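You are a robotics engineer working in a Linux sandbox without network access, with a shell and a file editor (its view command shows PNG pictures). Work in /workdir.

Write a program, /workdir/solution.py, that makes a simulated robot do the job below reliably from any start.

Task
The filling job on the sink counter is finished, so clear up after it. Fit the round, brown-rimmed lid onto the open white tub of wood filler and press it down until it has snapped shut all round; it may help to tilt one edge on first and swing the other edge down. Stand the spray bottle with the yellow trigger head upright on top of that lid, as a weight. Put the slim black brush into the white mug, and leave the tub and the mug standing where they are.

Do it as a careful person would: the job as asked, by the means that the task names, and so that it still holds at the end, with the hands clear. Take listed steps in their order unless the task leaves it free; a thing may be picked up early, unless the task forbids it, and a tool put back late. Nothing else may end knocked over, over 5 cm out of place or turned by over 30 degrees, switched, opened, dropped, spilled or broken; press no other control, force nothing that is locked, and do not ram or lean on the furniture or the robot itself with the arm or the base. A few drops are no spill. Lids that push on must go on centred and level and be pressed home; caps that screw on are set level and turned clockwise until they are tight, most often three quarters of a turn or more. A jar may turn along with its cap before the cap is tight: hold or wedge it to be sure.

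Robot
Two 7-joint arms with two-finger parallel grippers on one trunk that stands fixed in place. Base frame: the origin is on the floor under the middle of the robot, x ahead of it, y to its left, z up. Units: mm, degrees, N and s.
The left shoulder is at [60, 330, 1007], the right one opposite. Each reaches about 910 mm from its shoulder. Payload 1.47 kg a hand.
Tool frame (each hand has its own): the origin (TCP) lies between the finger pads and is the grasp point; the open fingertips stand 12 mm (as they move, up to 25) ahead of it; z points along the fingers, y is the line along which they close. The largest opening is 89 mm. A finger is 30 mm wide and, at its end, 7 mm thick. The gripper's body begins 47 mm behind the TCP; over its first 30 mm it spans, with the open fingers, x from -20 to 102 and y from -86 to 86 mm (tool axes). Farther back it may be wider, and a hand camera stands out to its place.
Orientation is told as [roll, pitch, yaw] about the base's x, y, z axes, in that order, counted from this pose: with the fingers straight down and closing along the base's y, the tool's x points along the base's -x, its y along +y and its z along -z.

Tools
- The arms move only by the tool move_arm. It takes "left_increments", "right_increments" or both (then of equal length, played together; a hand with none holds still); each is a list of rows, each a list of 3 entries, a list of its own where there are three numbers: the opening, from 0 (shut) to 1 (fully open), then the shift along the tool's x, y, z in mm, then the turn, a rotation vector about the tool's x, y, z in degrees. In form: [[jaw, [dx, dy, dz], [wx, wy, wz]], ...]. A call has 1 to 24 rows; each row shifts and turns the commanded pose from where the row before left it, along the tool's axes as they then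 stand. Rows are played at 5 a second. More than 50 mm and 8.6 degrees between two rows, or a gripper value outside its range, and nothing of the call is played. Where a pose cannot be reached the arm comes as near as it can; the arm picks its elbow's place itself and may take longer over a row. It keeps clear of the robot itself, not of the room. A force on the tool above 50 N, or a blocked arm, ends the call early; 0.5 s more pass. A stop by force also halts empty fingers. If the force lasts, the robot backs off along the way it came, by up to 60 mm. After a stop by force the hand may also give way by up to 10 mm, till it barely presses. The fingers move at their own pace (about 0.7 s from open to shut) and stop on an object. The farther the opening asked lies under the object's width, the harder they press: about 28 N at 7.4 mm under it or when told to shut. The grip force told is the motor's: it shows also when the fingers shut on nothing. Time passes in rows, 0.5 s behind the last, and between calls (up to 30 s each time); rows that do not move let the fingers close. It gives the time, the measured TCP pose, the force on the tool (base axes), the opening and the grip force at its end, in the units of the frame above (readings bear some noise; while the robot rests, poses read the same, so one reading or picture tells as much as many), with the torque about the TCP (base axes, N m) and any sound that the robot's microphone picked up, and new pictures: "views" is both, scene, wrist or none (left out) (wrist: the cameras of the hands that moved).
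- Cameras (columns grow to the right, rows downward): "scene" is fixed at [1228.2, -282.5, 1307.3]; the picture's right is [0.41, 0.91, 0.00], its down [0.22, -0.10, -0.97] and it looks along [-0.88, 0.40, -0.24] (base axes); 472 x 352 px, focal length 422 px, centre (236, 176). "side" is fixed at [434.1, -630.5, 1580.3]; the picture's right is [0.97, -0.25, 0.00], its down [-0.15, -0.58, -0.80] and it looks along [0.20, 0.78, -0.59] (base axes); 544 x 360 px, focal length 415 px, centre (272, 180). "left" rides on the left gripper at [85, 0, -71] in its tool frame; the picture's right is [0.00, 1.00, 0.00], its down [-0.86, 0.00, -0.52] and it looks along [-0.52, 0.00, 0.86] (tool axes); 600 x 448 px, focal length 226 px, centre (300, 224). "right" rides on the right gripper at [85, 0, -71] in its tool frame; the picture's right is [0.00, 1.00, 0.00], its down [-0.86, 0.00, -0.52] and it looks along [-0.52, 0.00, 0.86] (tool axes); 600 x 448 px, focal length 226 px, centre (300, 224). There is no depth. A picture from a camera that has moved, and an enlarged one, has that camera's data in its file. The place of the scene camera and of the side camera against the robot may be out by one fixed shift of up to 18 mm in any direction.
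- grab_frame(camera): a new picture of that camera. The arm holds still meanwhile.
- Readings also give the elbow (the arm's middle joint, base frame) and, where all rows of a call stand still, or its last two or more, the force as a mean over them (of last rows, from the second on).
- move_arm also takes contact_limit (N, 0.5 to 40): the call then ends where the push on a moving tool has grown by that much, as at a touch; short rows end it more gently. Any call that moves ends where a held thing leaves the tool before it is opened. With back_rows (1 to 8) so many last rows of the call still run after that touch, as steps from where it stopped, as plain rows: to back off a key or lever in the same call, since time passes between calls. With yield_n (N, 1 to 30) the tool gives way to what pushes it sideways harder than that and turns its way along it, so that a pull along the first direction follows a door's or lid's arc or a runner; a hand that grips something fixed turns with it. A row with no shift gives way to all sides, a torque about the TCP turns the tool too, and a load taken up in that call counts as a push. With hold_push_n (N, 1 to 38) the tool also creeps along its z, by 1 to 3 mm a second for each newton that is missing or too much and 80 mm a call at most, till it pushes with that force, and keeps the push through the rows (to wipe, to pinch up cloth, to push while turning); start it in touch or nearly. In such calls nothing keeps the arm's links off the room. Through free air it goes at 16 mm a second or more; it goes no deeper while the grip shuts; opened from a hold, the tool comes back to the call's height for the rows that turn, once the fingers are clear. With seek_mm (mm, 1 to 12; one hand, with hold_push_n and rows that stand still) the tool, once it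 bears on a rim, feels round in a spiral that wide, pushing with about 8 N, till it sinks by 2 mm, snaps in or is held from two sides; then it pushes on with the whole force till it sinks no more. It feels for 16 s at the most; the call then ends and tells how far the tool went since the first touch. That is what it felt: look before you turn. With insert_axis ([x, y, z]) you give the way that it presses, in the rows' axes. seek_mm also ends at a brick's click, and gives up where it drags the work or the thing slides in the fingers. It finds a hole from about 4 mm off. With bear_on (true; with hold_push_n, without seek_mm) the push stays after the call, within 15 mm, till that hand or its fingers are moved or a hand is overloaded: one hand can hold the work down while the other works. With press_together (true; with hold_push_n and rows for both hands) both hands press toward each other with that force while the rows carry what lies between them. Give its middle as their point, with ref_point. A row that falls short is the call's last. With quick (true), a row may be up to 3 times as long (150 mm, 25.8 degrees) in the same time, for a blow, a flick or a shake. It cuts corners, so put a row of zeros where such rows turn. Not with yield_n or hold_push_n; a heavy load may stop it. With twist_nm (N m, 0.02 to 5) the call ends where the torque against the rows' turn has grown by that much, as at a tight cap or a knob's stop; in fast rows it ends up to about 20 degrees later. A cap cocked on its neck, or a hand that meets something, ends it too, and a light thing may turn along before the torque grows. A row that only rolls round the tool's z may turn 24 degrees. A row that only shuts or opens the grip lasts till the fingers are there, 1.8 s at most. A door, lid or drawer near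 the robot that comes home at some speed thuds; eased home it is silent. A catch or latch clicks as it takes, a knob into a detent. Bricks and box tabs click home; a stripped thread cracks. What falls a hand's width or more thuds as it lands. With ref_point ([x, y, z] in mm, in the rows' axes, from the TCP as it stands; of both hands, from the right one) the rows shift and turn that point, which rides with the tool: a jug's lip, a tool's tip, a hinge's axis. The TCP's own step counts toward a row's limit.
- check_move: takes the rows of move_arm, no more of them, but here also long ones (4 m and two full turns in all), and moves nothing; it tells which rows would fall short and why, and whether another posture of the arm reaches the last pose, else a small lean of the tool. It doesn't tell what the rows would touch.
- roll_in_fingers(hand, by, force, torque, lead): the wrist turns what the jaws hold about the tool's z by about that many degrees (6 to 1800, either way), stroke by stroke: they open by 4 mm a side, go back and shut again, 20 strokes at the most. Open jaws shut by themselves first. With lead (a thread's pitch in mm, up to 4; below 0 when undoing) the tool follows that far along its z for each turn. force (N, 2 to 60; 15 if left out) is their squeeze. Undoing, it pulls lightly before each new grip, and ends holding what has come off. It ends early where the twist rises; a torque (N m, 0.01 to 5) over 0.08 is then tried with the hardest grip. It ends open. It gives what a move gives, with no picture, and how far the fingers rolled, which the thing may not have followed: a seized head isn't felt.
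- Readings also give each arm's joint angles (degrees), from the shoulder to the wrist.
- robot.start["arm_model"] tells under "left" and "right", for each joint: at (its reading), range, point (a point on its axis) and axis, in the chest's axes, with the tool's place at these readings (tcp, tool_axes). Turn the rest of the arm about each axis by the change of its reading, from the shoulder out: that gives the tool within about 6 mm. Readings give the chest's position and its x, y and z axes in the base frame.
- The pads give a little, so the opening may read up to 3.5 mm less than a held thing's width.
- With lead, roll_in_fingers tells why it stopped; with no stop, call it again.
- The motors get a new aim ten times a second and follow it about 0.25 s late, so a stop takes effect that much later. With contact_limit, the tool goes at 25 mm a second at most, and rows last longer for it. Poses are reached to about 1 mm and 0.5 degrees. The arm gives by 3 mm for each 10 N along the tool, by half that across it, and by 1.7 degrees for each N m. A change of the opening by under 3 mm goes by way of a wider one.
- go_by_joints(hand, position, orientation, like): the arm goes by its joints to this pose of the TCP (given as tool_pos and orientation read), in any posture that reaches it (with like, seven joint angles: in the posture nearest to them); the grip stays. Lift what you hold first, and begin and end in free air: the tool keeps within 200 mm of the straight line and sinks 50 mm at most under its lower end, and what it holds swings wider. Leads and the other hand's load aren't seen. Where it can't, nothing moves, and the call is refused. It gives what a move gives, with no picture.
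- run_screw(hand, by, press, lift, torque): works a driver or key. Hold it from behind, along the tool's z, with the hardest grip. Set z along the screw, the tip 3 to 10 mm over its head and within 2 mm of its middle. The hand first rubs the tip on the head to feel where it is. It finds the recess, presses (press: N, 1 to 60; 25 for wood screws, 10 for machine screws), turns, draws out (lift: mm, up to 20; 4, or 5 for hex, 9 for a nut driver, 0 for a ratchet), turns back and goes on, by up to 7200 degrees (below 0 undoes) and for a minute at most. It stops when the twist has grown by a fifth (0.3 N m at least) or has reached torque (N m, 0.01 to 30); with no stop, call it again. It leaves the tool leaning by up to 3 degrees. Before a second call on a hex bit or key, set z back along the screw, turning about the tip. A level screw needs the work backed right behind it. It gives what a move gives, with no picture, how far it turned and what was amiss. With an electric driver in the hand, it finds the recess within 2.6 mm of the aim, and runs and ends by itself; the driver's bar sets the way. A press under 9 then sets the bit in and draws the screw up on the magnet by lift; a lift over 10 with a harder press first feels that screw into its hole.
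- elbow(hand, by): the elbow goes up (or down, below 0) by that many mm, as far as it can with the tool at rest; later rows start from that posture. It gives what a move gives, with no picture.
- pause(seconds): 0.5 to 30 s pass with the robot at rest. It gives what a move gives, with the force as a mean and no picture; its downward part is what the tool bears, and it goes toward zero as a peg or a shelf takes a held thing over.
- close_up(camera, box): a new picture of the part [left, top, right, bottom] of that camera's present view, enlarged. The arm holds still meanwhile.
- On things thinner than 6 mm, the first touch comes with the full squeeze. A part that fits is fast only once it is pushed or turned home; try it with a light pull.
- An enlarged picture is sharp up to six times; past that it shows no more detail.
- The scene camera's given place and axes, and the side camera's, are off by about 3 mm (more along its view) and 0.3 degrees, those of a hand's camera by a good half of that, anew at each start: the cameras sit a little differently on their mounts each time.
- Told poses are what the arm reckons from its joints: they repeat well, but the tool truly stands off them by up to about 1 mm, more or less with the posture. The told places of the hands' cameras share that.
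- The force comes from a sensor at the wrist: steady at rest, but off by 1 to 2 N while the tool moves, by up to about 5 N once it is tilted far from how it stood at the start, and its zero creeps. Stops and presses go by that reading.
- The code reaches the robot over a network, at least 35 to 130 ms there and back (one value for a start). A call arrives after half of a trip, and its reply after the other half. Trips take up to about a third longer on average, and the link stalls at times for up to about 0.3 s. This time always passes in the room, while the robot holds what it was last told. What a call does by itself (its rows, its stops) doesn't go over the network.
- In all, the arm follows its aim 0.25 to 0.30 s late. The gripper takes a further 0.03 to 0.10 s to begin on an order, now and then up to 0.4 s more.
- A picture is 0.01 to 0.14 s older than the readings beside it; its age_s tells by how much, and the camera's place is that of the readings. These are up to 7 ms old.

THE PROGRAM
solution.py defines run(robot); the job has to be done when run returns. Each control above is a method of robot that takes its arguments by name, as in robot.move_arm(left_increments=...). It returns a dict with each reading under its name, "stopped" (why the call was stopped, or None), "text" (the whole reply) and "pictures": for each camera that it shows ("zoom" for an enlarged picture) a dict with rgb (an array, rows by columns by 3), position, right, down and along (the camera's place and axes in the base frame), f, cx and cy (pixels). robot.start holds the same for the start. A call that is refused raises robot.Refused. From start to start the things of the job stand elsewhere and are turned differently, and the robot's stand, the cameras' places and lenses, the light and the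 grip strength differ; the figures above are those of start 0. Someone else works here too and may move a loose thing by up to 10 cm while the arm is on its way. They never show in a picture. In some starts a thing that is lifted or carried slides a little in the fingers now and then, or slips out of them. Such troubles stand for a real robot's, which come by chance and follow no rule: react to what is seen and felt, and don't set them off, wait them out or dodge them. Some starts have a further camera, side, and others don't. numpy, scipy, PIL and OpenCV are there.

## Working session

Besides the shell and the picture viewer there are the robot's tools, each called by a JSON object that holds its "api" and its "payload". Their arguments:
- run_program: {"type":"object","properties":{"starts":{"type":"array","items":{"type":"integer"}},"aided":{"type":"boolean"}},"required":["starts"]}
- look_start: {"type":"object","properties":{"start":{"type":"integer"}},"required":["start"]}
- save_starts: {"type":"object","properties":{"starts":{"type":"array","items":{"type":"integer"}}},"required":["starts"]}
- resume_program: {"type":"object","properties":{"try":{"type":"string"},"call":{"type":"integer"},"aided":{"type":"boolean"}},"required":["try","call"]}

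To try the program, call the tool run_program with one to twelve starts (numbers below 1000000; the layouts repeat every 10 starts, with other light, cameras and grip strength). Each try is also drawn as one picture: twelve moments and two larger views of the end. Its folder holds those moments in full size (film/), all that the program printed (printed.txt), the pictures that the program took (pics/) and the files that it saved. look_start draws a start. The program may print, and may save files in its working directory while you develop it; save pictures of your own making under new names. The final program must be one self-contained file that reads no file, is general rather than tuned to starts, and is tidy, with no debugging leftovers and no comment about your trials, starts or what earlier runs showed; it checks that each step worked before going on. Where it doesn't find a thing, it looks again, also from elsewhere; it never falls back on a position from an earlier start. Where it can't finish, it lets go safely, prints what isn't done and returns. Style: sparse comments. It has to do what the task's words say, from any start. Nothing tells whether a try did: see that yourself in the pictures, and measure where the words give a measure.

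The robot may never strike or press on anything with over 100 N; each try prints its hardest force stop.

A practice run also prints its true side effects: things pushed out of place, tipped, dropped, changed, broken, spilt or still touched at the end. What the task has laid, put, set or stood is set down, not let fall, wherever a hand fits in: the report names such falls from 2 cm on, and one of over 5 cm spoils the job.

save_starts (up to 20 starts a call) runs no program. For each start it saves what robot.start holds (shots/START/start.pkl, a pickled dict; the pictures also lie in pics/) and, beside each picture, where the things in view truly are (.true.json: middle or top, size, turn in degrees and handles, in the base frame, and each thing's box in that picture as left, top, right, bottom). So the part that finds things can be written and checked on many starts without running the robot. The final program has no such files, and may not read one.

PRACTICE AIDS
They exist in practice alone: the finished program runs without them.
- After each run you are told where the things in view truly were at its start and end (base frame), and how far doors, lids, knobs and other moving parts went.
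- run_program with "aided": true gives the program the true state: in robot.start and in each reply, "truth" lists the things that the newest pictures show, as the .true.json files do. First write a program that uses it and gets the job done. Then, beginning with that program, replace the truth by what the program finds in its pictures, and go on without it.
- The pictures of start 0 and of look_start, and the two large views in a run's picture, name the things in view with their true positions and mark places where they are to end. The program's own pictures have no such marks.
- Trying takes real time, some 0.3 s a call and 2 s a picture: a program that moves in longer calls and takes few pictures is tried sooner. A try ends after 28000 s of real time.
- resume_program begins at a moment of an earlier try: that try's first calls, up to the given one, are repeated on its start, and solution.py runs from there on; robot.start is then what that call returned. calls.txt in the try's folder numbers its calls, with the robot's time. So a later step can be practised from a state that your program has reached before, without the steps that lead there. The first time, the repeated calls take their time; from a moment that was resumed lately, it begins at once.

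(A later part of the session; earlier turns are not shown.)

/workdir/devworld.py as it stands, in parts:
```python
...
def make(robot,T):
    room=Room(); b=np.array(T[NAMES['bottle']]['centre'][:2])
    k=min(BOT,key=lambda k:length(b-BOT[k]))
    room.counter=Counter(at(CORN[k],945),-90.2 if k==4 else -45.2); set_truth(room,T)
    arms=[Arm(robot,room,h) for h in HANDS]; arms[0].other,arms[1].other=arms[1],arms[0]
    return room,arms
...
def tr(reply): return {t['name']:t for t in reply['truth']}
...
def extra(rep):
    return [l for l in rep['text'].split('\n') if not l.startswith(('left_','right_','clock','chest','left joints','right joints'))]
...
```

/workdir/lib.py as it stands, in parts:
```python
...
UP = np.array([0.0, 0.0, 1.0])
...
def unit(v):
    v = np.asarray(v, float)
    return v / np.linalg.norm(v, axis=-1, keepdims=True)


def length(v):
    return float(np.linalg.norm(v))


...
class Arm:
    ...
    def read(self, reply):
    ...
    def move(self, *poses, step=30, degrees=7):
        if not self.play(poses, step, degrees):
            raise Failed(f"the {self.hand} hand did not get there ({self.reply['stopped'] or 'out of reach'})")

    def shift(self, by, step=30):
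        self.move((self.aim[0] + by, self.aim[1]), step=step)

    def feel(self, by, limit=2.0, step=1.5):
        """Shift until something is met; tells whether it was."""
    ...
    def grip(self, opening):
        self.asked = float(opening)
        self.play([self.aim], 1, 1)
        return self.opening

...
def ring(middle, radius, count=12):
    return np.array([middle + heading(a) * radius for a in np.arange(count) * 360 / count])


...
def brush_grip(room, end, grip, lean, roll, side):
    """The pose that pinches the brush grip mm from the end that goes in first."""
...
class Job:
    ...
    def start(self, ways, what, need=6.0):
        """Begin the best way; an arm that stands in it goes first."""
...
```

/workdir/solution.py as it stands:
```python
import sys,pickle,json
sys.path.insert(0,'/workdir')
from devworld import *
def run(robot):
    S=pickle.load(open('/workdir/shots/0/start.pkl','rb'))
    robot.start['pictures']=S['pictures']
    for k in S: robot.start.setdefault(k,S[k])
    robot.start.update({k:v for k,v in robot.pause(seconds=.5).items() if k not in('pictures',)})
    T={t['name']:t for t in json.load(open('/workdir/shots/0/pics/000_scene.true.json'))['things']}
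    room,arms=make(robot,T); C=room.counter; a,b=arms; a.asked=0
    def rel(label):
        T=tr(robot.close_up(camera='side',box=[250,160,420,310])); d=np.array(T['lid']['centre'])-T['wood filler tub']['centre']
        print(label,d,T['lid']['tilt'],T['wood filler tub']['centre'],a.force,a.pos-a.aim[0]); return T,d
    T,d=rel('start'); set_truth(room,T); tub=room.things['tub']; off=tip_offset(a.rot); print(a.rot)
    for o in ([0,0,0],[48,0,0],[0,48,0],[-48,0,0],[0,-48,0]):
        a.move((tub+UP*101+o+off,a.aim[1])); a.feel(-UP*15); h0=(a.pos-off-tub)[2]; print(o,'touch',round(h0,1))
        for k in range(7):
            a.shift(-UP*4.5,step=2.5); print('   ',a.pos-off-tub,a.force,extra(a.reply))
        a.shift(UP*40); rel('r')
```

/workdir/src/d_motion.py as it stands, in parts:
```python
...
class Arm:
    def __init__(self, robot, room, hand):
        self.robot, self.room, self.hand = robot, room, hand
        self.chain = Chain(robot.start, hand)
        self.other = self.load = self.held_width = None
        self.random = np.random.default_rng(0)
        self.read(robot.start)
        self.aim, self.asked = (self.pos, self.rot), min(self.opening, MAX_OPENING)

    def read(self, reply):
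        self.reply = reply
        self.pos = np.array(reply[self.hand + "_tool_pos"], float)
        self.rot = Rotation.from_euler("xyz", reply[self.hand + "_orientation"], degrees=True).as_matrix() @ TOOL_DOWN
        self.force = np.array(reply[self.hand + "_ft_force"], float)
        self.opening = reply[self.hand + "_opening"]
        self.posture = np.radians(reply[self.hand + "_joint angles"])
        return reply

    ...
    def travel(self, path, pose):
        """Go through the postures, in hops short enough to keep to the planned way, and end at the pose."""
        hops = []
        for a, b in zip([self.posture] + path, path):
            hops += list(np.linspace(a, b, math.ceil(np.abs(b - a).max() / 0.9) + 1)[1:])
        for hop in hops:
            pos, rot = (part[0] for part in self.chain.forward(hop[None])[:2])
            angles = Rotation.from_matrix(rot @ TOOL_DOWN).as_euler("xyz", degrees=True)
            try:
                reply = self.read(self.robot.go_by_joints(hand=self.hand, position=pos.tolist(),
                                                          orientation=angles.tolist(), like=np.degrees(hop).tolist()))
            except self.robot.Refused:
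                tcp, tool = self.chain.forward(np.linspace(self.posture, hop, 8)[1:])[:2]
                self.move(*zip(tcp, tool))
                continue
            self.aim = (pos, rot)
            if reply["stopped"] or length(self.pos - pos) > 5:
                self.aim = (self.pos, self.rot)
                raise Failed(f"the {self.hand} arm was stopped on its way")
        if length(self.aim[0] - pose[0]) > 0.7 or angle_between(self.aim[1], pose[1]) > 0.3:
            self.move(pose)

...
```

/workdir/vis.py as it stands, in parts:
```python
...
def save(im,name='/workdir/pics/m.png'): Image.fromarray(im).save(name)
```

{"api": "resume_program", "payload": {"try": "015_start0", "call": 140, "aided": true}}

```text
start 0: the program ran to its end; ended at 173 s after 57 calls; force stops 0; side effects: none; picture: runs/016_start0/film.png
truly, at the start (base frame, mm): wood filler tub middle [685.0, -109.0, 990.0], turned 164.0 degrees; spray bottle of green cleaner middle [662.0, 207.0, 1064.0], turned -45.0 degrees; lid middle [581.0, -213.0, 950.0], turned -45.0 degrees; black detail brush middle [638.0, 60.0, 949.0], turned -123.0 degrees; enamel mug middle [768.0, 24.0, 985.0], turned -45.0 degrees; spray trigger middle [642.0, 228.0, 1196.0], turned to -0.0 degrees (shut 0.0, open 18.0); spray head middle [657.0, 213.0, 1100.0], turned -45.0 degrees
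truly, at the end (base frame, mm): wood filler tub middle [688.0, -108.0, 990.0], turned 163.0 degrees; spray bottle of green cleaner middle [662.0, 207.0, 1064.0], turned -45.0 degrees; lid middle [687.0, -108.0, 1034.0], turned -45.0 degrees; black detail brush middle [638.0, 60.0, 949.0], turned -123.0 degrees; enamel mug middle [768.0, 24.0, 985.0], turned -45.0 degrees; swing spout middle [989.0, -252.0, 1069.0], turned to 0.0 degrees (shut -35.0, open 70.0); hot tap middle [1026.0, -177.0, 999.0], turned to 0.0 degrees (shut 0.0, open 85.0); spray trigger middle [642.0, 228.0, 1196.0], turned to -0.0 degrees (shut 0.0, open 18.0); spray head middle [657.0, 213.0, 1100.0], turned -45.0 degrees; cold tap middle [1098.0, -249.0, 999.0], turned to 0.0 degrees (shut 0.0, open 85.0)
truly, parts that move: spray trigger turns from 0 (shut) to 18 (open) degrees: -0 at the start, -0 to -0 on the way, -0 at the end; swing spout turns from -35 (shut) to 70 (open) degrees: 0 at the start, 0 to 0 on the way, 0 at the end; hot tap turns from 0 (shut) to 85 (open) degrees: 0 at the start, 0 to 0 on the way, 0 at the end; cold tap turns from 0 (shut) to 85 (open) degrees: 0 at the start, 0 to 0 on the way, 0 at the end
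start [ 0.  0. 44.] 0 [686.0, -109.0, 990.0] [-0.1 -0.1  0. ] [0. 0. 0.]
[[-0.3  0.9  0.2]
 [ 0.9  0.3  0.1]
 [ 0.   0.3 -1. ]]
[0, 0, 0] touch 92.9
    [ 0.2  0.2 92.5] [-1.  -0.6  4.8] []
    [-0.   0.1 91.9] [-1.4 -0.9  9.8] []
    [-0.   0.1 91.8] [-3.1 -1.5 13.5] []
    [-0.1  0.1 91.6] [-4.6 -2.1 18. ] []
    [-0.1  0.1 91.5] [-5.5 -2.4 23. ] []
    [-0.1  0.1 91.4] [-7.2 -3.1 26.6] []
    [ 0.4  0.3 91.6] [-6.6 -3.9 31.3] []
r [-1. -1. 44.] 0 [687.0, -108.0, 990.0] [-0.1  0.   0.2] [-0.8  0.5 -0.7]
[48, 0, 0] touch 92.9
    [47.7  0.1 92.5] [0.6 0.1 4.4] []
    [47.7  0.1 91.9] [-0.8 -0.4  9.3] []
    [47.6  0.1 91.7] [-1.1 -0.7 13.2] []
    [47.5 -0.  91.6] [-2.3 -1.2 16.5] []
    [47.5 -0.  91.4] [-3.3 -1.5 21.4] []
    [48.1  0.1 91.3] [-3.5 -1.7 25.3] []
    [48.1  0.1 91.3] [-3.1 -1.5 28.7] []
r [-1. -1. 44.] 0 [687.0, -108.0, 990.0] [-0.2 -0.3  0.5] [-0.5 -0.  -0.6]
[0, 48, 0] touch 92.9
    [-0.3 48.2 92.4] [-0.6 -0.9  4.6] []
    [-0.4 48.1 91.9] [-0.3 -0.7  8.1] []
    [-0.5 48.1 91.7] [-2.9 -1.6 13.8] []
    [-0.5 48.1 91.6] [-3.9 -2.4 17.4] []
    [-0.6 48.1 91.4] [-5.2 -2.9 22.3] []
    [-0.3 48.4 91.4] [-6.2 -3.3 26.2] []
    [-0.3 48.5 91.3] [-6.9 -3.1 31.2] []
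r [-1. -1. 44.] 0 [687.0, -108.0, 990.0] [-0.1 -0.5  0.1] [-0.2  0.1 -1.1]
[-48, 0, 0] touch 93.1
    [-48.9  -0.1  92.6] [-1.8 -1.2  4.9] []
    [-48.8  -0.1  92.1] [-3.2 -1.5  8.7] []
    [-48.9  -0.1  91.8] [-4.2 -2.1 14. ] []
    [-48.8  -0.   91.6] [-5.4 -2.5 18.6] []
    [-48.    0.4  91.6] [-6.4 -2.9 22.6] []
    [-48.    0.4  91.5] [-5.6 -2.8 27.5] []
    [-48.1   0.3  91.4] [-7.5 -3.6 31.9] []
r [-1.  0. 44.] 0 [688.0, -108.0, 990.0] [ 0.  -0.4  0. ] [-0.   0.3 -1.1]
[0, -48, 0] touch 92.7
    [ -1.  -48.3  92.2] [-0.8 -0.6  5.1] []
    [ -1.  -48.2  92.3] [-1.4 -0.8  8.9] []
    [ -1.1 -48.2  92.1] [-3.8 -1.5 14. ] []
    [ -1.1 -48.2  91.9] [-4.9 -2.1 18.3] []
    [ -1.1 -48.3  91.8] [-6.4 -2.8 23.9] []
    [ -0.9 -48.4  91.3] [-7.3 -3.1 27.4] []
    [ -0.9 -48.4  91.2] [-7.7 -3.9 32.1] []
r [-1.  0. 44.] 0 [688.0, -108.0, 990.0] [-0.1 -0.2  0. ] [-1.1 -0.   0. ]
```

```bash
cd /workdir && python3 - <<'EOF'
s=open('solution.py').read()
a=s.index("    for o in ([0,0,0]")
s=s[:a]+'''    for o in ([0,0,0],):
        a.move((tub+UP*101+o+off,a.aim[1])); a.feel(-UP*15); h0=(a.pos-off-tub)[2]; print(o,'touch',round(h0,1))
        a.shift(-UP*24,step=2.5)
        for k in range(12):
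            a.shift(-UP*2.5+np.array([.6,.3,0]),step=2.5); print('   ',a.pos-off-tub,a.force,extra(a.reply))
            if length(a.force)>44 or 'snap' in a.reply['text']: break
        a.shift(UP*60); rel('r')
        a.move((tub+UP*101+o+off,a.aim[1])); a.feel(-UP*15); h0=(a.pos-off-tub)[2]; print(o,'touch',round(h0,1))
'''
open('solution.py','w').write(s)
EOF
```

```text
(no output)
```

{"api": "resume_program", "payload": {"try": "015_start0", "call": 140, "aided": true}}

```text
start 0: the program crashed; ended at 130 s after 12 calls; force stops 0; side effects: filler tub/cap is still touched; picture: runs/017_start0/film.png
truly, at the start (base frame, mm): wood filler tub middle [685.0, -109.0, 990.0], turned 164.0 degrees; spray bottle of green cleaner middle [662.0, 207.0, 1064.0], turned -45.0 degrees; lid middle [581.0, -213.0, 950.0], turned -45.0 degrees; black detail brush middle [638.0, 60.0, 949.0], turned -123.0 degrees; enamel mug middle [768.0, 24.0, 985.0], turned -45.0 degrees; spray trigger middle [642.0, 228.0, 1196.0], turned to -0.0 degrees (shut 0.0, open 18.0); spray head middle [657.0, 213.0, 1100.0], turned -45.0 degrees
truly, at the end (base frame, mm): wood filler tub middle [692.0, -106.0, 990.0], turned 163.0 degrees; spray bottle of green cleaner middle [662.0, 207.0, 1064.0], turned -45.0 degrees; lid middle [692.0, -106.0, 1034.0], turned -45.0 degrees; black detail brush middle [638.0, 60.0, 949.0], turned -123.0 degrees; enamel mug middle [768.0, 24.0, 985.0], turned -45.0 degrees; swing spout middle [989.0, -252.0, 1069.0], turned to 0.0 degrees (shut -35.0, open 70.0); hot tap middle [1026.0, -177.0, 999.0], turned to 0.0 degrees (shut 0.0, open 85.0); spray head middle [657.0, 213.0, 1100.0], turned -45.0 degrees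; spray trigger middle [642.0, 228.0, 1196.0], turned to -0.0 degrees (shut 0.0, open 18.0); cold tap middle [1098.0, -249.0, 999.0], turned to 0.0 degrees (shut 0.0, open 85.0)
truly, parts that move: spray trigger turns from 0 (shut) to 18 (open) degrees: -0 at the start, -0 to -0 on the way, -0 at the end; swing spout turns from -35 (shut) to 70 (open) degrees: 0 at the start, 0 to 0 on the way, 0 at the end; hot tap turns from 0 (shut) to 85 (open) degrees: 0 at the start, 0 to 0 on the way, 0 at the end; cold tap turns from 0 (shut) to 85 (open) degrees: 0 at the start, 0 to 0 on the way, 0 at the end
start [ 0.  0. 44.] 0 [686.0, -109.0, 990.0] [-0.1 -0.1  0. ] [0. 0. 0.]
[[-0.3  0.9  0.2]
 [ 0.9  0.3  0.1]
 [ 0.   0.3 -1. ]]
[0, 0, 0] touch 92.9
    [ 0.9  0.6 91.5] [-7.1 -3.1 26.1] []
    [ 1.   0.7 91.4] [-7.8 -3.5 28.7] []
    [ 2.3  1.5 91.4] [-8.1 -3.7 30.7] []
    [ 2.6  1.6 91.4] [-8.2 -3.8 32.3] []
    [ 3.6  1.9 91.4] [-8.7 -4.  35.3] []
    [ 4.2  2.  91.5] [-9.2 -4.2 37.4] []
Traceback (most recent call last):
  File "solution.py", line 19, in run
    a.shift(-UP*2.5+np.array([.6,.3,0]),step=2.5); print('   ',a.pos-off-tub,a.force,extra(a.reply))
    ~~~~~~~^^^^^^^^^^^^^^^^^^^^^^^^^^^^^^^^^^^^^^
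  File "/workdir/lib.py", line 589, in shift
    self.move((self.aim[0] + by, self.aim[1]), step=step)
    ~~~~~~~~~^^^^^^^^^^^^^^^^^^^^^^^^^^^^^^^^^^^^^^^^^^^^
  File "/workdir/lib.py", line 586, in move
    raise Failed(f"the {self.hand} hand did not get there ({self.reply['stopped'] or 'out of reach'})")
lib.Failed: the right hand did not get there (stopped in row 2 (right hand): the arm was blocked (hand on something outside); the commanded pose is now the measured one)
```

```bash
cd /workdir && python3 - <<'EOF'
s=open('solution.py').read()
a=s.index("    for o in ([0,0,0]")
s=s[:a]+'''    for o in ([0,0,0],):
        a.move((tub+UP*107.6+o+off,a.aim[1])); a.feel(-UP*20); h0=(a.pos-off-tub)[2]; print(o,'touch',round(h0,1),extra(a.reply)); rel('r')
        for k in range(12):
            a.shift(-UP*2.5,step=2.5); print('   ',a.pos-off-tub,a.force,extra(a.reply))
            if k%3==0: rel('r')
        a.shift(UP*60); rel('r')
        a.move((tub+UP*101+o+off,a.aim[1])); a.feel(-UP*15); h0=(a.pos-off-tub)[2]; print(o,'touch',round(h0,1))
        a.shift(UP*60); rel('r')
'''
open('solution.py','w').write(s)
EOF
```

```text
(no output)
```

{"api": "resume_program", "payload": {"try": "015_start0", "call": 106, "aided": true}}

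```text
start 0: the program ran to its end; ended at 92 s after 27 calls; force stops 0; side effects: none; picture: runs/018_start0/film.png
truly, at the start (base frame, mm): wood filler tub middle [685.0, -109.0, 990.0], turned 164.0 degrees; spray bottle of green cleaner middle [662.0, 207.0, 1064.0], turned -45.0 degrees; lid middle [581.0, -213.0, 950.0], turned -45.0 degrees; black detail brush middle [638.0, 60.0, 949.0], turned -123.0 degrees; enamel mug middle [768.0, 24.0, 985.0], turned -45.0 degrees; spray trigger middle [642.0, 228.0, 1196.0], turned to -0.0 degrees (shut 0.0, open 18.0); spray head middle [657.0, 213.0, 1100.0], turned -45.0 degrees
truly, at the end (base frame, mm): wood filler tub middle [686.0, -109.0, 990.0], turned 163.0 degrees; spray bottle of green cleaner middle [662.0, 207.0, 1064.0], turned -45.0 degrees; lid middle [686.0, -109.0, 1033.0], turned -45.0 degrees; black detail brush middle [638.0, 60.0, 949.0], turned -123.0 degrees; enamel mug middle [768.0, 24.0, 985.0], turned -45.0 degrees; spray head middle [657.0, 213.0, 1100.0], turned -45.0 degrees; swing spout middle [989.0, -252.0, 1069.0], turned to 0.0 degrees (shut -35.0, open 70.0); spray trigger middle [642.0, 228.0, 1196.0], turned to -0.0 degrees (shut 0.0, open 18.0); hot tap middle [1026.0, -177.0, 999.0], turned to 0.0 degrees (shut 0.0, open 85.0)
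truly, parts that move: spray trigger turns from 0 (shut) to 18 (open) degrees: -0 at the start, -0 to -0 on the way, -0 at the end; swing spout turns from -35 (shut) to 70 (open) degrees: 0 at the start, 0 to 0 on the way, 0 at the end; hot tap turns from 0 (shut) to 85 (open) degrees: 0 at the start, 0 to 0 on the way, 0 at the end; cold tap turns from 0 (shut) to 85 (open) degrees: 0 at the start, 0 to 0 on the way, 0 at the end
start [ 1.  0. 47.] 3 [685.0, -109.0, 990.0] [ 0.1 -0.1  0. ] [0. 0. 0.]
[[-0.3  0.9  0.2]
 [ 0.9  0.3  0.1]
 [ 0.   0.3 -1. ]]
[0, 0, 0] touch 95.3 ["stopped in row 12 (right hand): the force on the tool changed by as much as was asked; the commanded pose now lies on the row's line, as far along as the tool got"]
r [ 1.  0. 47.] 3 [685.0, -109.0, 990.0] [ 0.  -0.2  1.3] [0.4 0.6 0. ]
    [ 0.4  0.7 95. ] [-0.1 -0.3  2.6] []
r [ 1.  0. 47.] 4 [685.0, -109.0, 990.0] [-0.1 -0.3  2.6] [0.4 0.7 2.2]
    [ 0.4  0.7 94.6] [-0.6 -0.6  4.7] []
    [ 0.3  0.6 94.3] [0.7 0.4 7.8] []
    [ 0.3  0.6 94.1] [-0.7 -0.6  9.9] []
r [ 1.  0. 47.] 4 [685.0, -109.0, 990.0] [-0.7 -0.6  9.9] [0.3 0.6 8.8]
    [ 0.4  0.8 94.1] [-1.2 -1.  12.1] []
    [ 0.4  0.8 93.9] [-1.4 -0.4 14.9] []
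    [ 0.6  0.8 93.8] [-1.7 -0.5 16.6] []
r [ 2.  0. 46.] 4 [685.0, -109.0, 990.0] [-1.7 -0.5 16.6] [ 0.6  0.8 16. ]
    [ 0.7  0.7 93.7] [-2.2 -0.6 18.8] []
    [ 0.8  0.7 93.6] [-1.  -1.1 21.7] []
    [ 0.1  0.9 93. ] [-6.1 -2.3 23.8] []
r [ 1.  0. 46.] 4 [685.0, -109.0, 990.0] [-6.1 -2.3 23.8] [ 0.1  0.9 22.7]
    [ 0.1  1.1 92.6] [-6.7 -2.8 25.7] []
    [-0.   1.1 92.6] [-7.9 -1.8 27.5] []
r [ 0.  0. 43.] 0 [686.0, -109.0, 990.0] [ 0.1  0.  -0.2] [ 0.8  0.4 -0.9]
[0, 0, 0] touch 91.9
r [ 0.  0. 43.] 0 [686.0, -109.0, 990.0] [0.2 0.  0.2] [ 0.4  0.6 -0.5]
```

```bash
cd /workdir && python3 - <<'EOF'
s=open('solution.py').read()
a=s.index("    for o in ([0,0,0]")
s=s[:a]+'''    for o in ([0,0,0],):
        a.move((tub+UP*101+o+off,a.aim[1])); a.feel(-UP*20); h0=(a.pos-off-tub)[2]; print(o,'touch',round(h0,1),extra(a.reply)); rel('r')
        for k in range(16):
            a.shift(-UP*2.5+at(a.force,0)*0.6,step=2.5); print('   ',a.pos-off-tub,a.force,extra(a.reply),a.aim[0]-a.pos)
            if k%4==0: rel('r')
            if a.force[2]>33: break
        a.move((tub+UP*110+o+off,a.aim[1])); print(extra(a.reply)); rel('r')
        a.move((tub+UP*101+o+off,a.aim[1])); a.feel(-UP*15); h0=(a.pos-off-tub)[2]; print(o,'touch',round(h0,1))
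        a.shift(UP*60); rel('r')
'''
open('solution.py','w').write(s)
EOF
```

```text
(no output)
```

{"api": "resume_program", "payload": {"try": "015_start0", "call": 140, "aided": true}}

```text
start 0: the program ran to its end; ended at 139 s after 29 calls; force stops 0; side effects: none; picture: runs/019_start0/film.png
truly, at the start (base frame, mm): wood filler tub middle [685.0, -109.0, 990.0], turned 164.0 degrees; spray bottle of green cleaner middle [662.0, 207.0, 1064.0], turned -45.0 degrees; lid middle [581.0, -213.0, 950.0], turned -45.0 degrees; black detail brush middle [638.0, 60.0, 949.0], turned -123.0 degrees; enamel mug middle [768.0, 24.0, 985.0], turned -45.0 degrees; spray trigger middle [642.0, 228.0, 1196.0], turned to -0.0 degrees (shut 0.0, open 18.0); spray head middle [657.0, 213.0, 1100.0], turned -45.0 degrees
truly, at the end (base frame, mm): wood filler tub middle [685.0, -109.0, 990.0], turned 163.0 degrees; spray bottle of green cleaner middle [662.0, 207.0, 1064.0], turned -45.0 degrees; lid middle [685.0, -109.0, 1034.0], turned -45.0 degrees; black detail brush middle [638.0, 60.0, 949.0], turned -123.0 degrees; enamel mug middle [768.0, 24.0, 985.0], turned -45.0 degrees; spray head middle [657.0, 213.0, 1100.0], turned -45.0 degrees; swing spout middle [989.0, -252.0, 1069.0], turned to 0.0 degrees (shut -35.0, open 70.0); spray trigger middle [642.0, 228.0, 1196.0], turned to -0.0 degrees (shut 0.0, open 18.0); hot tap middle [1026.0, -177.0, 999.0], turned to 0.0 degrees (shut 0.0, open 85.0)
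truly, parts that move: spray trigger turns from 0 (shut) to 18 (open) degrees: -0 at the start, -0 to -0 on the way, -0 at the end; swing spout turns from -35 (shut) to 70 (open) degrees: 0 at the start, 0 to 0 on the way, 0 at the end; hot tap turns from 0 (shut) to 85 (open) degrees: 0 at the start, 0 to 0 on the way, 0 at the end; cold tap turns from 0 (shut) to 85 (open) degrees: 0 at the start, 0 to 0 on the way, 0 at the end
start [ 0.  0. 44.] 0 [686.0, -109.0, 990.0] [-0.1 -0.1  0. ] [0. 0. 0.]
[[-0.3  0.9  0.2]
 [ 0.9  0.3  0.1]
 [ 0.   0.3 -1. ]]
[0, 0, 0] touch 92.9 ["stopped in row 8 (right hand): the force on the tool changed by as much as was asked; the commanded pose now lies on the row's line, as far along as the tool got"]
r [ 0.  0. 44.] 0 [686.0, -109.0, 990.0] [-0.3 -0.3  0.8] [0.1 0.2 0. ]
    [-0.   0.2 92.7] [-0.4 -0.3  2.7] [] [-0.2 -0.4 -2.3]
r [ 0.  0. 44.] 0 [686.0, -109.0, 990.0] [-0.4 -0.3  2.7] [0.2 0.4 2.3]
    [-0.1  0.2 92.3] [-0.4 -0.2  5.7] [] [-0.3 -0.5 -4.4]
    [-0.1  0.2 92.1] [-0.4 -0.5  7.8] [] [-0.5 -0.7 -6.7]
    [-0.2  0.1 92. ] [0.  0.3 9.6] [] [-0.7 -0.9 -9.1]
    [-0.3  0.1 91.9] [ 1.1  0.1 12.5] [] [ -0.6  -0.7 -11.5]
r [ 0.  0. 44.] 0 [686.0, -109.0, 990.0] [ 1.1  0.1 12.5] [ 0.6  0.7 11.5]
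    [-0.3  0.1 91.8] [-3.3 -1.6 14.9] [] [  0.1  -0.6 -13.9]
    [-0.6 -0.1 91.7] [ 1.5  0.7 17.2] [] [ -1.6  -1.4 -16.3]
    [-0.6 -0.  91.6] [-0.7 -0.6 19.4] [] [ -0.7  -1.1 -18.7]
    [-0.7 -0.1 91.6] [-0.4  0.1 20.9] [] [ -1.   -1.3 -21.2]
r [ 0.  0. 44.] 0 [686.0, -109.0, 990.0] [-0.4  0.1 20.9] [ 1.   1.3 21.2]
    [-0.8 -0.1 91.5] [-0.7 -0.1 24. ] [] [ -1.2  -1.3 -23.6]
    [-0.8 -0.1 91.4] [-1.1 -0.3 25.9] [] [ -1.6  -1.3 -26. ]
    [-0.9 -0.2 91.4] [-0.3 -0.6 28.5] [] [ -2.1  -1.4 -28.5]
    [-1.  -0.2 91.3] [ 0.1  0.  30.4] [] [ -2.2  -1.8 -30.9]
r [ 0.  0. 44.] 0 [686.0, -109.0, 990.0] [ 0.1  0.  30.4] [ 2.2  1.8 30.9]
    [-1.1 -0.2 91.3] [-0.7 -0.3 33.6] [] [ -2.1  -1.8 -33.4]
[]
r [ 0.  0. 44.] 0 [685.0, -109.0, 990.0] [0.1 0.  0.2] [-0.3  0.3 -1.5]
[0, 0, 0] touch 93.1
r [ 0.  0. 44.] 0 [685.0, -109.0, 990.0] [-0.2 -0.2 -0.1] [-0.5  0.3  0. ]
```

```bash
cd /workdir && python3 - <<'EOF'
s=open('solution.py').read()
a=s.index("    for o in ([0,0,0]")
s=s[:a]+'''    c=np.array([686,-109,945.3+93.6]); a.move((c+off+UP*14,a.aim[1]),step=15); a.feel(-UP*20); print(a.pos-off-tub)
    for spot in [c]+list(ring(c,44,4)):
        a.move((spot+off+UP*3,a.aim[1]),step=15); print('at',spot-c,extra(a.reply))
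        for depth in (14,6,3,3):
            a.shift(-UP*depth,step=2.5); print('   ',a.pos-off-tub,a.force,extra(a.reply))
        a.move((spot+off+UP*8,a.aim[1]),step=8); print(extra(a.reply)); rel('r')
    a.shift(UP*60); rel('r')
'''
open('solution.py','w').write(s)
EOF
```

```text
(no output)
```

{"api": "resume_program", "payload": {"try": "015_start0", "call": 106, "aided": true}}

```text
start 0: the program ran to its end; ended at 116 s after 41 calls; force stops 0; side effects: none; picture: runs/020_start0/film.png
truly, at the start (base frame, mm): wood filler tub middle [685.0, -109.0, 990.0], turned 164.0 degrees; spray bottle of green cleaner middle [662.0, 207.0, 1064.0], turned -45.0 degrees; lid middle [581.0, -213.0, 950.0], turned -45.0 degrees; black detail brush middle [638.0, 60.0, 949.0], turned -123.0 degrees; enamel mug middle [768.0, 24.0, 985.0], turned -45.0 degrees; spray trigger middle [642.0, 228.0, 1196.0], turned to -0.0 degrees (shut 0.0, open 18.0); spray head middle [657.0, 213.0, 1100.0], turned -45.0 degrees
truly, at the end (base frame, mm): wood filler tub middle [686.0, -109.0, 990.0], turned 163.0 degrees; spray bottle of green cleaner middle [662.0, 207.0, 1064.0], turned -45.0 degrees; lid middle [686.0, -109.0, 1034.0], turned -45.0 degrees; black detail brush middle [638.0, 60.0, 949.0], turned -123.0 degrees; enamel mug middle [768.0, 24.0, 985.0], turned -45.0 degrees; swing spout middle [989.0, -252.0, 1069.0], turned to 0.0 degrees (shut -35.0, open 70.0); hot tap middle [1026.0, -177.0, 999.0], turned to 0.0 degrees (shut 0.0, open 85.0); spray head middle [657.0, 213.0, 1100.0], turned -45.0 degrees; spray trigger middle [642.0, 228.0, 1196.0], turned to -0.0 degrees (shut 0.0, open 18.0); cold tap middle [1098.0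, -249.0, 999.0], turned to 0.0 degrees (shut 0.0, open 85.0)
truly, parts that move: spray trigger turns from 0 (shut) to 18 (open) degrees: -0 at the start, -0 to -0 on the way, -0 at the end; swing spout turns from -35 (shut) to 70 (open) degrees: 0 at the start, 0 to 0 on the way, 0 at the end; hot tap turns from 0 (shut) to 85 (open) degrees: 0 at the start, 0 to 0 on the way, 0 at the end; cold tap turns from 0 (shut) to 85 (open) degrees: 0 at the start, 0 to 0 on the way, 0 at the end
start [ 1.  0. 47.] 3 [685.0, -109.0, 990.0] [ 0.  -0.1  0.1] [0. 0. 0.]
[[-0.3  0.9  0.2]
 [ 0.9  0.3  0.1]
 [ 0.   0.3 -1. ]]
[ 1.7  0.2 95.3]
at [0. 0. 0.] []
    [ 1.7  0.4 93.9] [-1.7 -1.2 12.1] []
    [ 1.9  0.3 93.6] [-2.2 -0.5 16.8] []
    [ 1.9  0.2 93.5] [-0.7 -0.7 19.8] []
    [ 1.3  0.4 92.8] [-3.9 -1.1 22.6] []
['heard: snap']
r [ 0.  0. 44.] 0 [685.0, -109.0, 990.0] [ 0.3 -0.1 -0.3] [-0.   0.2 -0.5]
at [44.  0.  0.] []
    [45.1 -0.5 91.9] [-0.8 -0.7  9.3] []
    [45.1 -0.5 91.7] [-3.7 -2.3 14.2] []
    [45.1 -0.5 91.5] [-3.7 -2.3 17.3] []
    [45.1 -0.5 91.4] [-3.6 -1.6 19.6] []
[]
r [ 0.  0. 44.] 0 [685.0, -109.0, 990.0] [ 0.  -0.2  0.5] [-0.2  0.6 -0.1]
at [ 0. 44.  0.] []
    [ 1.7 44.3 92.1] [-0.7 -0.7  9.2] []
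    [ 1.6 44.3 91.8] [-3.3 -1.7 14.9] []
    [ 1.6 44.3 91.7] [-4.3 -2.1 17.9] []
    [ 1.6 44.3 91.7] [-4.9 -2.4 20.7] []
[]
r [ 0.  0. 44.] 0 [685.0, -109.0, 990.0] [ 0.  -0.2 -0.1] [ 0.7 -0.3 -1.1]
at [-44.   0.   0.] []
    [-43.3   0.2  91.9] [-3.5 -1.6 11.1] []
    [-43.4   0.2  91.7] [-5.  -2.2 16.4] []
    [-43.3   0.2  91.6] [-5.8 -2.5 19.5] []
    [-42.8   0.5  91.5] [-6.6 -2.8 22.4] []
[]
r [-1.  0. 44.] 0 [686.0, -109.0, 990.0] [-0.1 -0.1 -0.1] [ 0.4  0.2 -1. ]
at [  0. -44.   0.] []
    [  0.9 -43.6  92. ] [-2.  -0.8  9.1] []
    [  0.8 -43.6  91.8] [-4.5 -1.6 15.1] []
    [  0.8 -43.6  91.6] [-5.5 -2.2 18.1] []
    [  0.9 -43.6  91.6] [-6.3 -2.  21.3] []
[]
r [ 0.  0. 44.] 0 [686.0, -109.0, 990.0] [-0.3 -0.2 -0.2] [-0.3  0.4 -0.5]
r [ 0.  0. 44.] 0 [686.0, -109.0, 990.0] [-0.4 -0.1  0.2] [ 0.2 -0.  -0.3]
```

```bash
cd /workdir && cat > showlook.py <<'EOF'
import pickle,sys,cv2,numpy as np
from PIL import Image,ImageDraw
def load(f):
    d=pickle.load(open(f,'rb'))
    for p in d['pics'].values(): p['rgb']=cv2.imdecode(p['rgb'],1)
    return d
if __name__=='__main__':
    rows=[]
    for f in sys.argv[1:]:
        d=load(f); row=[]
        for c in ('right','left','scene','side'):
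            im=Image.new('RGB',(450,336))
            if c in d['pics']: im=Image.fromarray(d['pics'][c]['rgb']).resize((450,336),Image.LANCZOS)
            ImageDraw.Draw(im).text((3,3),f.split('/')[-2]+' '+f[-7:-4]+' '+d['label']+' '+c,fill=(255,255,0)); row.append(np.array(im))
        rows.append(np.hstack(row))
    Image.fromarray(np.vstack(rows)).save('/workdir/pics/m.png')
EOF
python3 - <<'EOF'
import glob,sys
sys.path.insert(0,'/workdir')
from showlook import *
np.set_printoptions(precision=1,suppress=True)
for f in sorted(glob.glob('/workdir/runs/015_start0/look_*.pkl'))[-7:]:
    d=load(f); a=d['arms']['left']; t=d['truth'].get('black detail brush')
    print(f[-7:],d['label'],a['pos'],a['rot'][:,2],a['opening'],t and (np.array(t['centre'])-a['pos'])@a['rot'],a['load'] and a['load'][1][[0,3]])
EOF
python3 showlook.py runs/015_start0/look_03{0,1,2}.pkl
```

```text
029.pkl brush [ 288.   203.5 1357.6] [ 0.5 -0.3 -0.8] 89.0 [-64.6  46.4 551.1] None
030.pkl brush [ 615.5   23.5 1031.2] [ 0.3  0.4 -0.9] 25.6 [ 3.8  9.4 92.2] None
031.pkl brush [ 612.5   20.6 1045.1] [ 0.3  0.4 -0.9] 9.3 [ 74.1  11.2 -12.8] [[-74.3  -0.2  74.4]
 [-10.6  -0.2  37.7]]
032.pkl brush [ 748.2   14.7 1158.3] [ 0.6 -0.4 -0.7] 9.3 [ 74.2  10.8 -12.7] [[-74.3  -0.2  74.4]
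 [-10.6  -0.2  37.7]]
033.pkl mug [ 748.2   14.7 1158.3] [ 0.6 -0.4 -0.7] 9.3 [ 74.2  10.8 -12.7] [[-74.3  -0.2  74.4]
 [-10.6  -0.2  37.7]]
034.pkl mug [ 310.8  240.8 1424.7] [ 0.4 -0.4 -0.8] 29.4 [-298.  -228.7 1132.2] None
035.pkl end [ 310.8  240.8 1424.7] [ 0.4 -0.4 -0.8] 29.4 [-298.  -228.7 1132.2] None
```

View /workdir/pics/m.png

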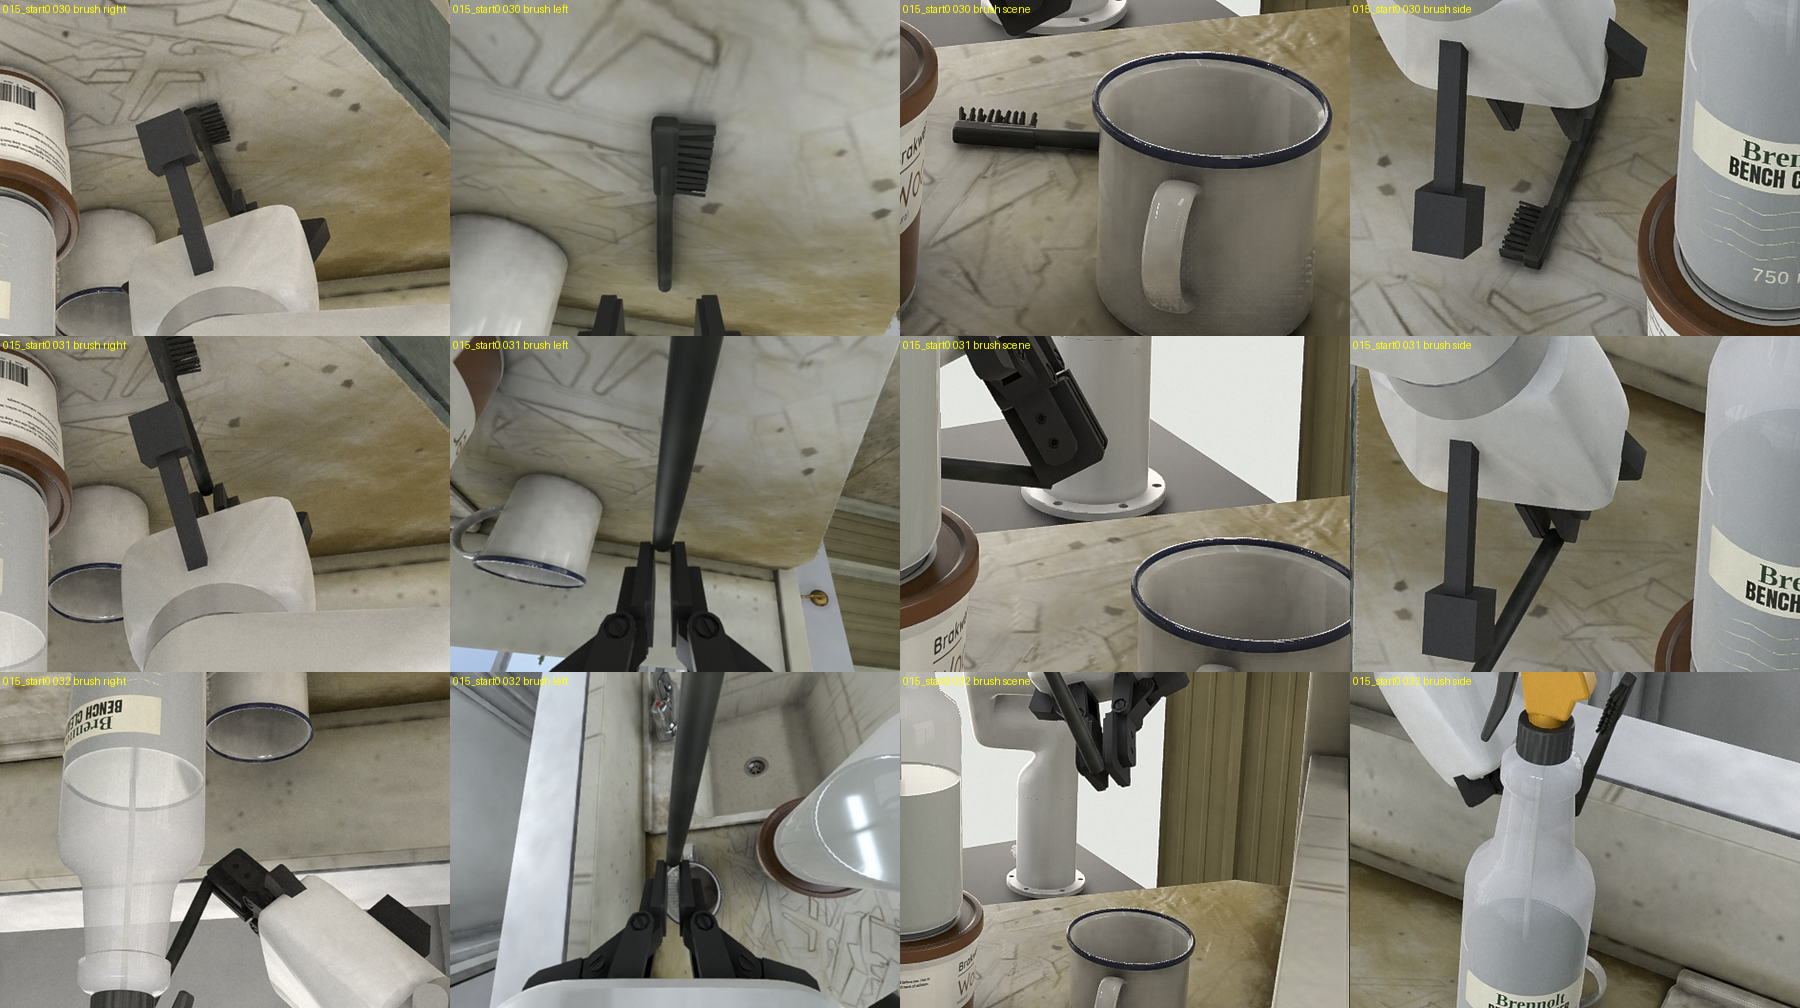

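```bash
cd /workdir && cat > devres.py <<'EOF'
from deveyes import *
def resumed(robot,s):
    S=pickle.load(open('/workdir/shots/%d/start.pkl'%s,'rb'))
    robot.start['pictures']=S['pictures']
    for k in S: robot.start.setdefault(k,S[k])
    robot.start.update({k:v for k,v in robot.pause(seconds=.5).items() if k not in('pictures',)})
    T={}
    for c in S['pictures']: T.update({t['name']:t for t in json.load(open('/workdir/shots/%d/pics/000_%s.true.json'%(s,c)))['things']})
    return make(robot,T)
import json
EOF
cat > solution.py <<'EOF'
import sys,pickle,json
sys.path.insert(0,'/workdir')
from devres import *
def run(robot):
    room,arms=resumed(robot,0); b,a=arms; a.asked=26
    def rel(label):
        T=tr(robot.close_up(camera='side',box=[220,150,380,270])); t=T['black detail brush']
        print(label,t['centre'],t['yaw'],t['tilt'],a.pos,a.force,a.opening,extra(a.reply))
    rel('start')
    pos,rot=brush_grip(room,-1,102,30,-6,-1); back=unit(UP-rot[:,2])*55
    a.move((pos+back*.4,rot),step=12); rel('near'); a.move((pos+UP*4,rot),step=12); rel('low'); print(a.feel(-UP*7)); rel('felt'); a.shift(UP)
    a.grip(0); rel('shut')
    for k in range(4): a.shift(back*.3,step=10); rel('up')
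EOF
```

```text
(no output)
```

{"api": "resume_program", "payload": {"try": "015_start0", "call": 244, "aided": true}}

```text
start 0: the program ran to its end; ended at 231 s after 19 calls; force stops 0; side effects: detail brush is still touched; picture: runs/021_start0/film.png
truly, at the start (base frame, mm): wood filler tub middle [685.0, -109.0, 990.0], turned 164.0 degrees; spray bottle of green cleaner middle [662.0, 207.0, 1064.0], turned -45.0 degrees; lid middle [581.0, -213.0, 950.0], turned -45.0 degrees; black detail brush middle [638.0, 60.0, 949.0], turned -123.0 degrees; enamel mug middle [768.0, 24.0, 985.0], turned -45.0 degrees; spray trigger middle [642.0, 228.0, 1196.0], turned to -0.0 degrees (shut 0.0, open 18.0); spray head middle [657.0, 213.0, 1100.0], turned -45.0 degrees
truly, at the end (base frame, mm): wood filler tub middle [687.0, -108.0, 990.0], turned 163.0 degrees; spray bottle of green cleaner middle [688.0, -105.0, 1158.0], turned -37.0 degrees; lid middle [687.0, -108.0, 1034.0], turned -45.0 degrees; black detail brush middle [567.0, -33.0, 1013.0], turned -127.0 degrees; enamel mug middle [768.0, 24.0, 985.0], turned -45.0 degrees; spray trigger middle [665.0, -87.0, 1290.0], turned to -0.0 degrees (shut 0.0, open 18.0); spray head middle [682.0, -100.0, 1195.0], turned -37.0 degrees
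truly, parts that move: spray trigger turns from 0 (shut) to 18 (open) degrees: -0 at the start, -0 to -0 on the way, -0 at the end; swing spout turns from -35 (shut) to 70 (open) degrees: 0 at the start, 0 to 0 on the way, 0 at the end; hot tap turns from 0 (shut) to 85 (open) degrees: 0 at the start, 0 to 0 on the way, 0 at the end; cold tap turns from 0 (shut) to 85 (open) degrees: 0 at the start, 0 to 0 on the way, 0 at the end
start [638.0, 60.0, 949.0] -123.0 1 [ 615.6   24.5 1030.3] [-0.2 -0.5  0.4] 25.6 []
near [577.0, -18.0, 949.0] -124.0 1 [621.4  29.7 998.2] [-0.2 -0.4  0.8] 25.6 []
low [577.0, -18.0, 949.0] -124.0 1 [626.2  34.8 980.1] [-0.1 -0.3  0.6] 25.6 []
True
felt [577.0, -18.0, 949.0] -124.0 1 [625.9  33.6 975.6] [-0.2 -0.5  1.8] 25.6 ["stopped in row 5 (left hand): the force on the tool changed by as much as was asked; the commanded pose now lies on the row's line, as far along as the tool got"]
shut [580.0, -21.0, 950.0] -127.0 0 [625.9  33.7 976.6] [-0.6 -0.7  0.9] 9.3 []
up [576.0, -24.0, 965.0] -127.0 0 [621.8  30.4 992.8] [-0.3 -0.7  0.2] 9.3 []
up [574.0, -27.0, 981.0] -127.0 0 [ 619.6   27.6 1008.5] [ 0.1 -0.8  0.6] 9.3 []
up [571.0, -30.0, 998.0] -127.0 0 [ 616.6   24.8 1024.8] [ 0.  -0.5  0.7] 9.3 []
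up [567.0, -33.0, 1013.0] -127.0 0 [ 612.8   21.3 1040.4] [-0.2 -0.6  1. ] 9.3 []
```

```bash
cd /workdir; stat -c '%y %n' runs/015_start*/look_001.pkl runs/015_start*/look_03[0-5].pkl | cut -c12-19,36- ; python3 - <<'EOF'
s=open('/workdir/src/d_motion.py').read()
s=s.replace('''        self.reply = reply
''','''        self.reply = reply
        self.snaps += "snap" in reply["text"].partition("heard:")[2]
''')
s=s.replace('''        self.random = np.random.default_rng(0)
''','''        self.random, self.snaps = np.random.default_rng(0), 0
''')
s=s.replace('''            angles = Rotation.from_matrix(rot @ TOOL_DOWN).as_euler("xyz", degrees=True)
''','''            angles = Rotation.from_matrix(rot @ TOOL_DOWN).as_euler("xyz", degrees=True, suppress_warnings=True)
''')
open('/workdir/src/d_motion.py','w').write(s)
import scipy; print(scipy.__version__)
from scipy.spatial.transform import Rotation as R
print(R.identity().as_euler('xyz',suppress_warnings=True))
EOF
python3 - <<'EOF'
import pickle
S=pickle.load(open('/workdir/shots/0/start.pkl','rb')); print(S['text'][:300]); print(S.keys())
EOF
```

```text
17:24:06 runs/015_start0/look_001.pkl
17:24:02 runs/015_start7/look_001.pkl
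17:31:12 runs/015_start0/look_030.pkl
17:31:25 runs/015_start0/look_031.pkl
17:31:42 runs/015_start0/look_032.pkl
17:31:45 runs/015_start0/look_033.pkl
17:32:12 runs/015_start0/look_034.pkl
17:32:15 runs/015_start0/look_035.pkl
17:30:11 runs/015_start7/look_030.pkl
17:30:29 runs/015_start7/look_031.pkl
17:30:32 runs/015_start7/look_032.pkl
17:30:58 runs/015_start7/look_033.pkl
17:31:01 runs/015_start7/look_034.pkl
1.16.1
clock: 0.0
left_tool_pos: [295.1, 123.2, 1295.3]
left_orientation: [0.0, 0.0, -0.1]
left_ft_force: [0.0, 0.0, 0.0]
left_moment: [0.0, 0.0, 0.0]
left_opening: 89.0
left_grasp_force: 0.0
left_joint angles: [40.6, -14.1, 0.5, 74.2, 0.2, 120.0, -138.9]
left_elbow: [44.1, 342.8, 1304.0]
right_tool_pos: [
dict_keys(['stopped', 'text', 'clock', 'left_tool_pos', 'left_orientation', 'left_ft_force', 'left_moment', 'left_opening', 'left_grasp_force', 'left_joint angles', 'left_elbow', 'right_tool_pos', 'right_orientation', 'right_ft_force', 'right_moment', 'right_opening', 'right_grasp_force', 'right_joint angles', 'right_elbow', 'chest position', 'chest axes', 'pictures', 'arm_model'])Traceback (most recent call last):
  File "<stdin>", line 15, in <module>
  File "scipy/spatial/transform/_rotation.pyx", line 2086, in scipy.spatial.transform._rotation.Rotation.as_euler
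TypeError: as_euler() got an unexpected keyword argument 'suppress_warnings'
```

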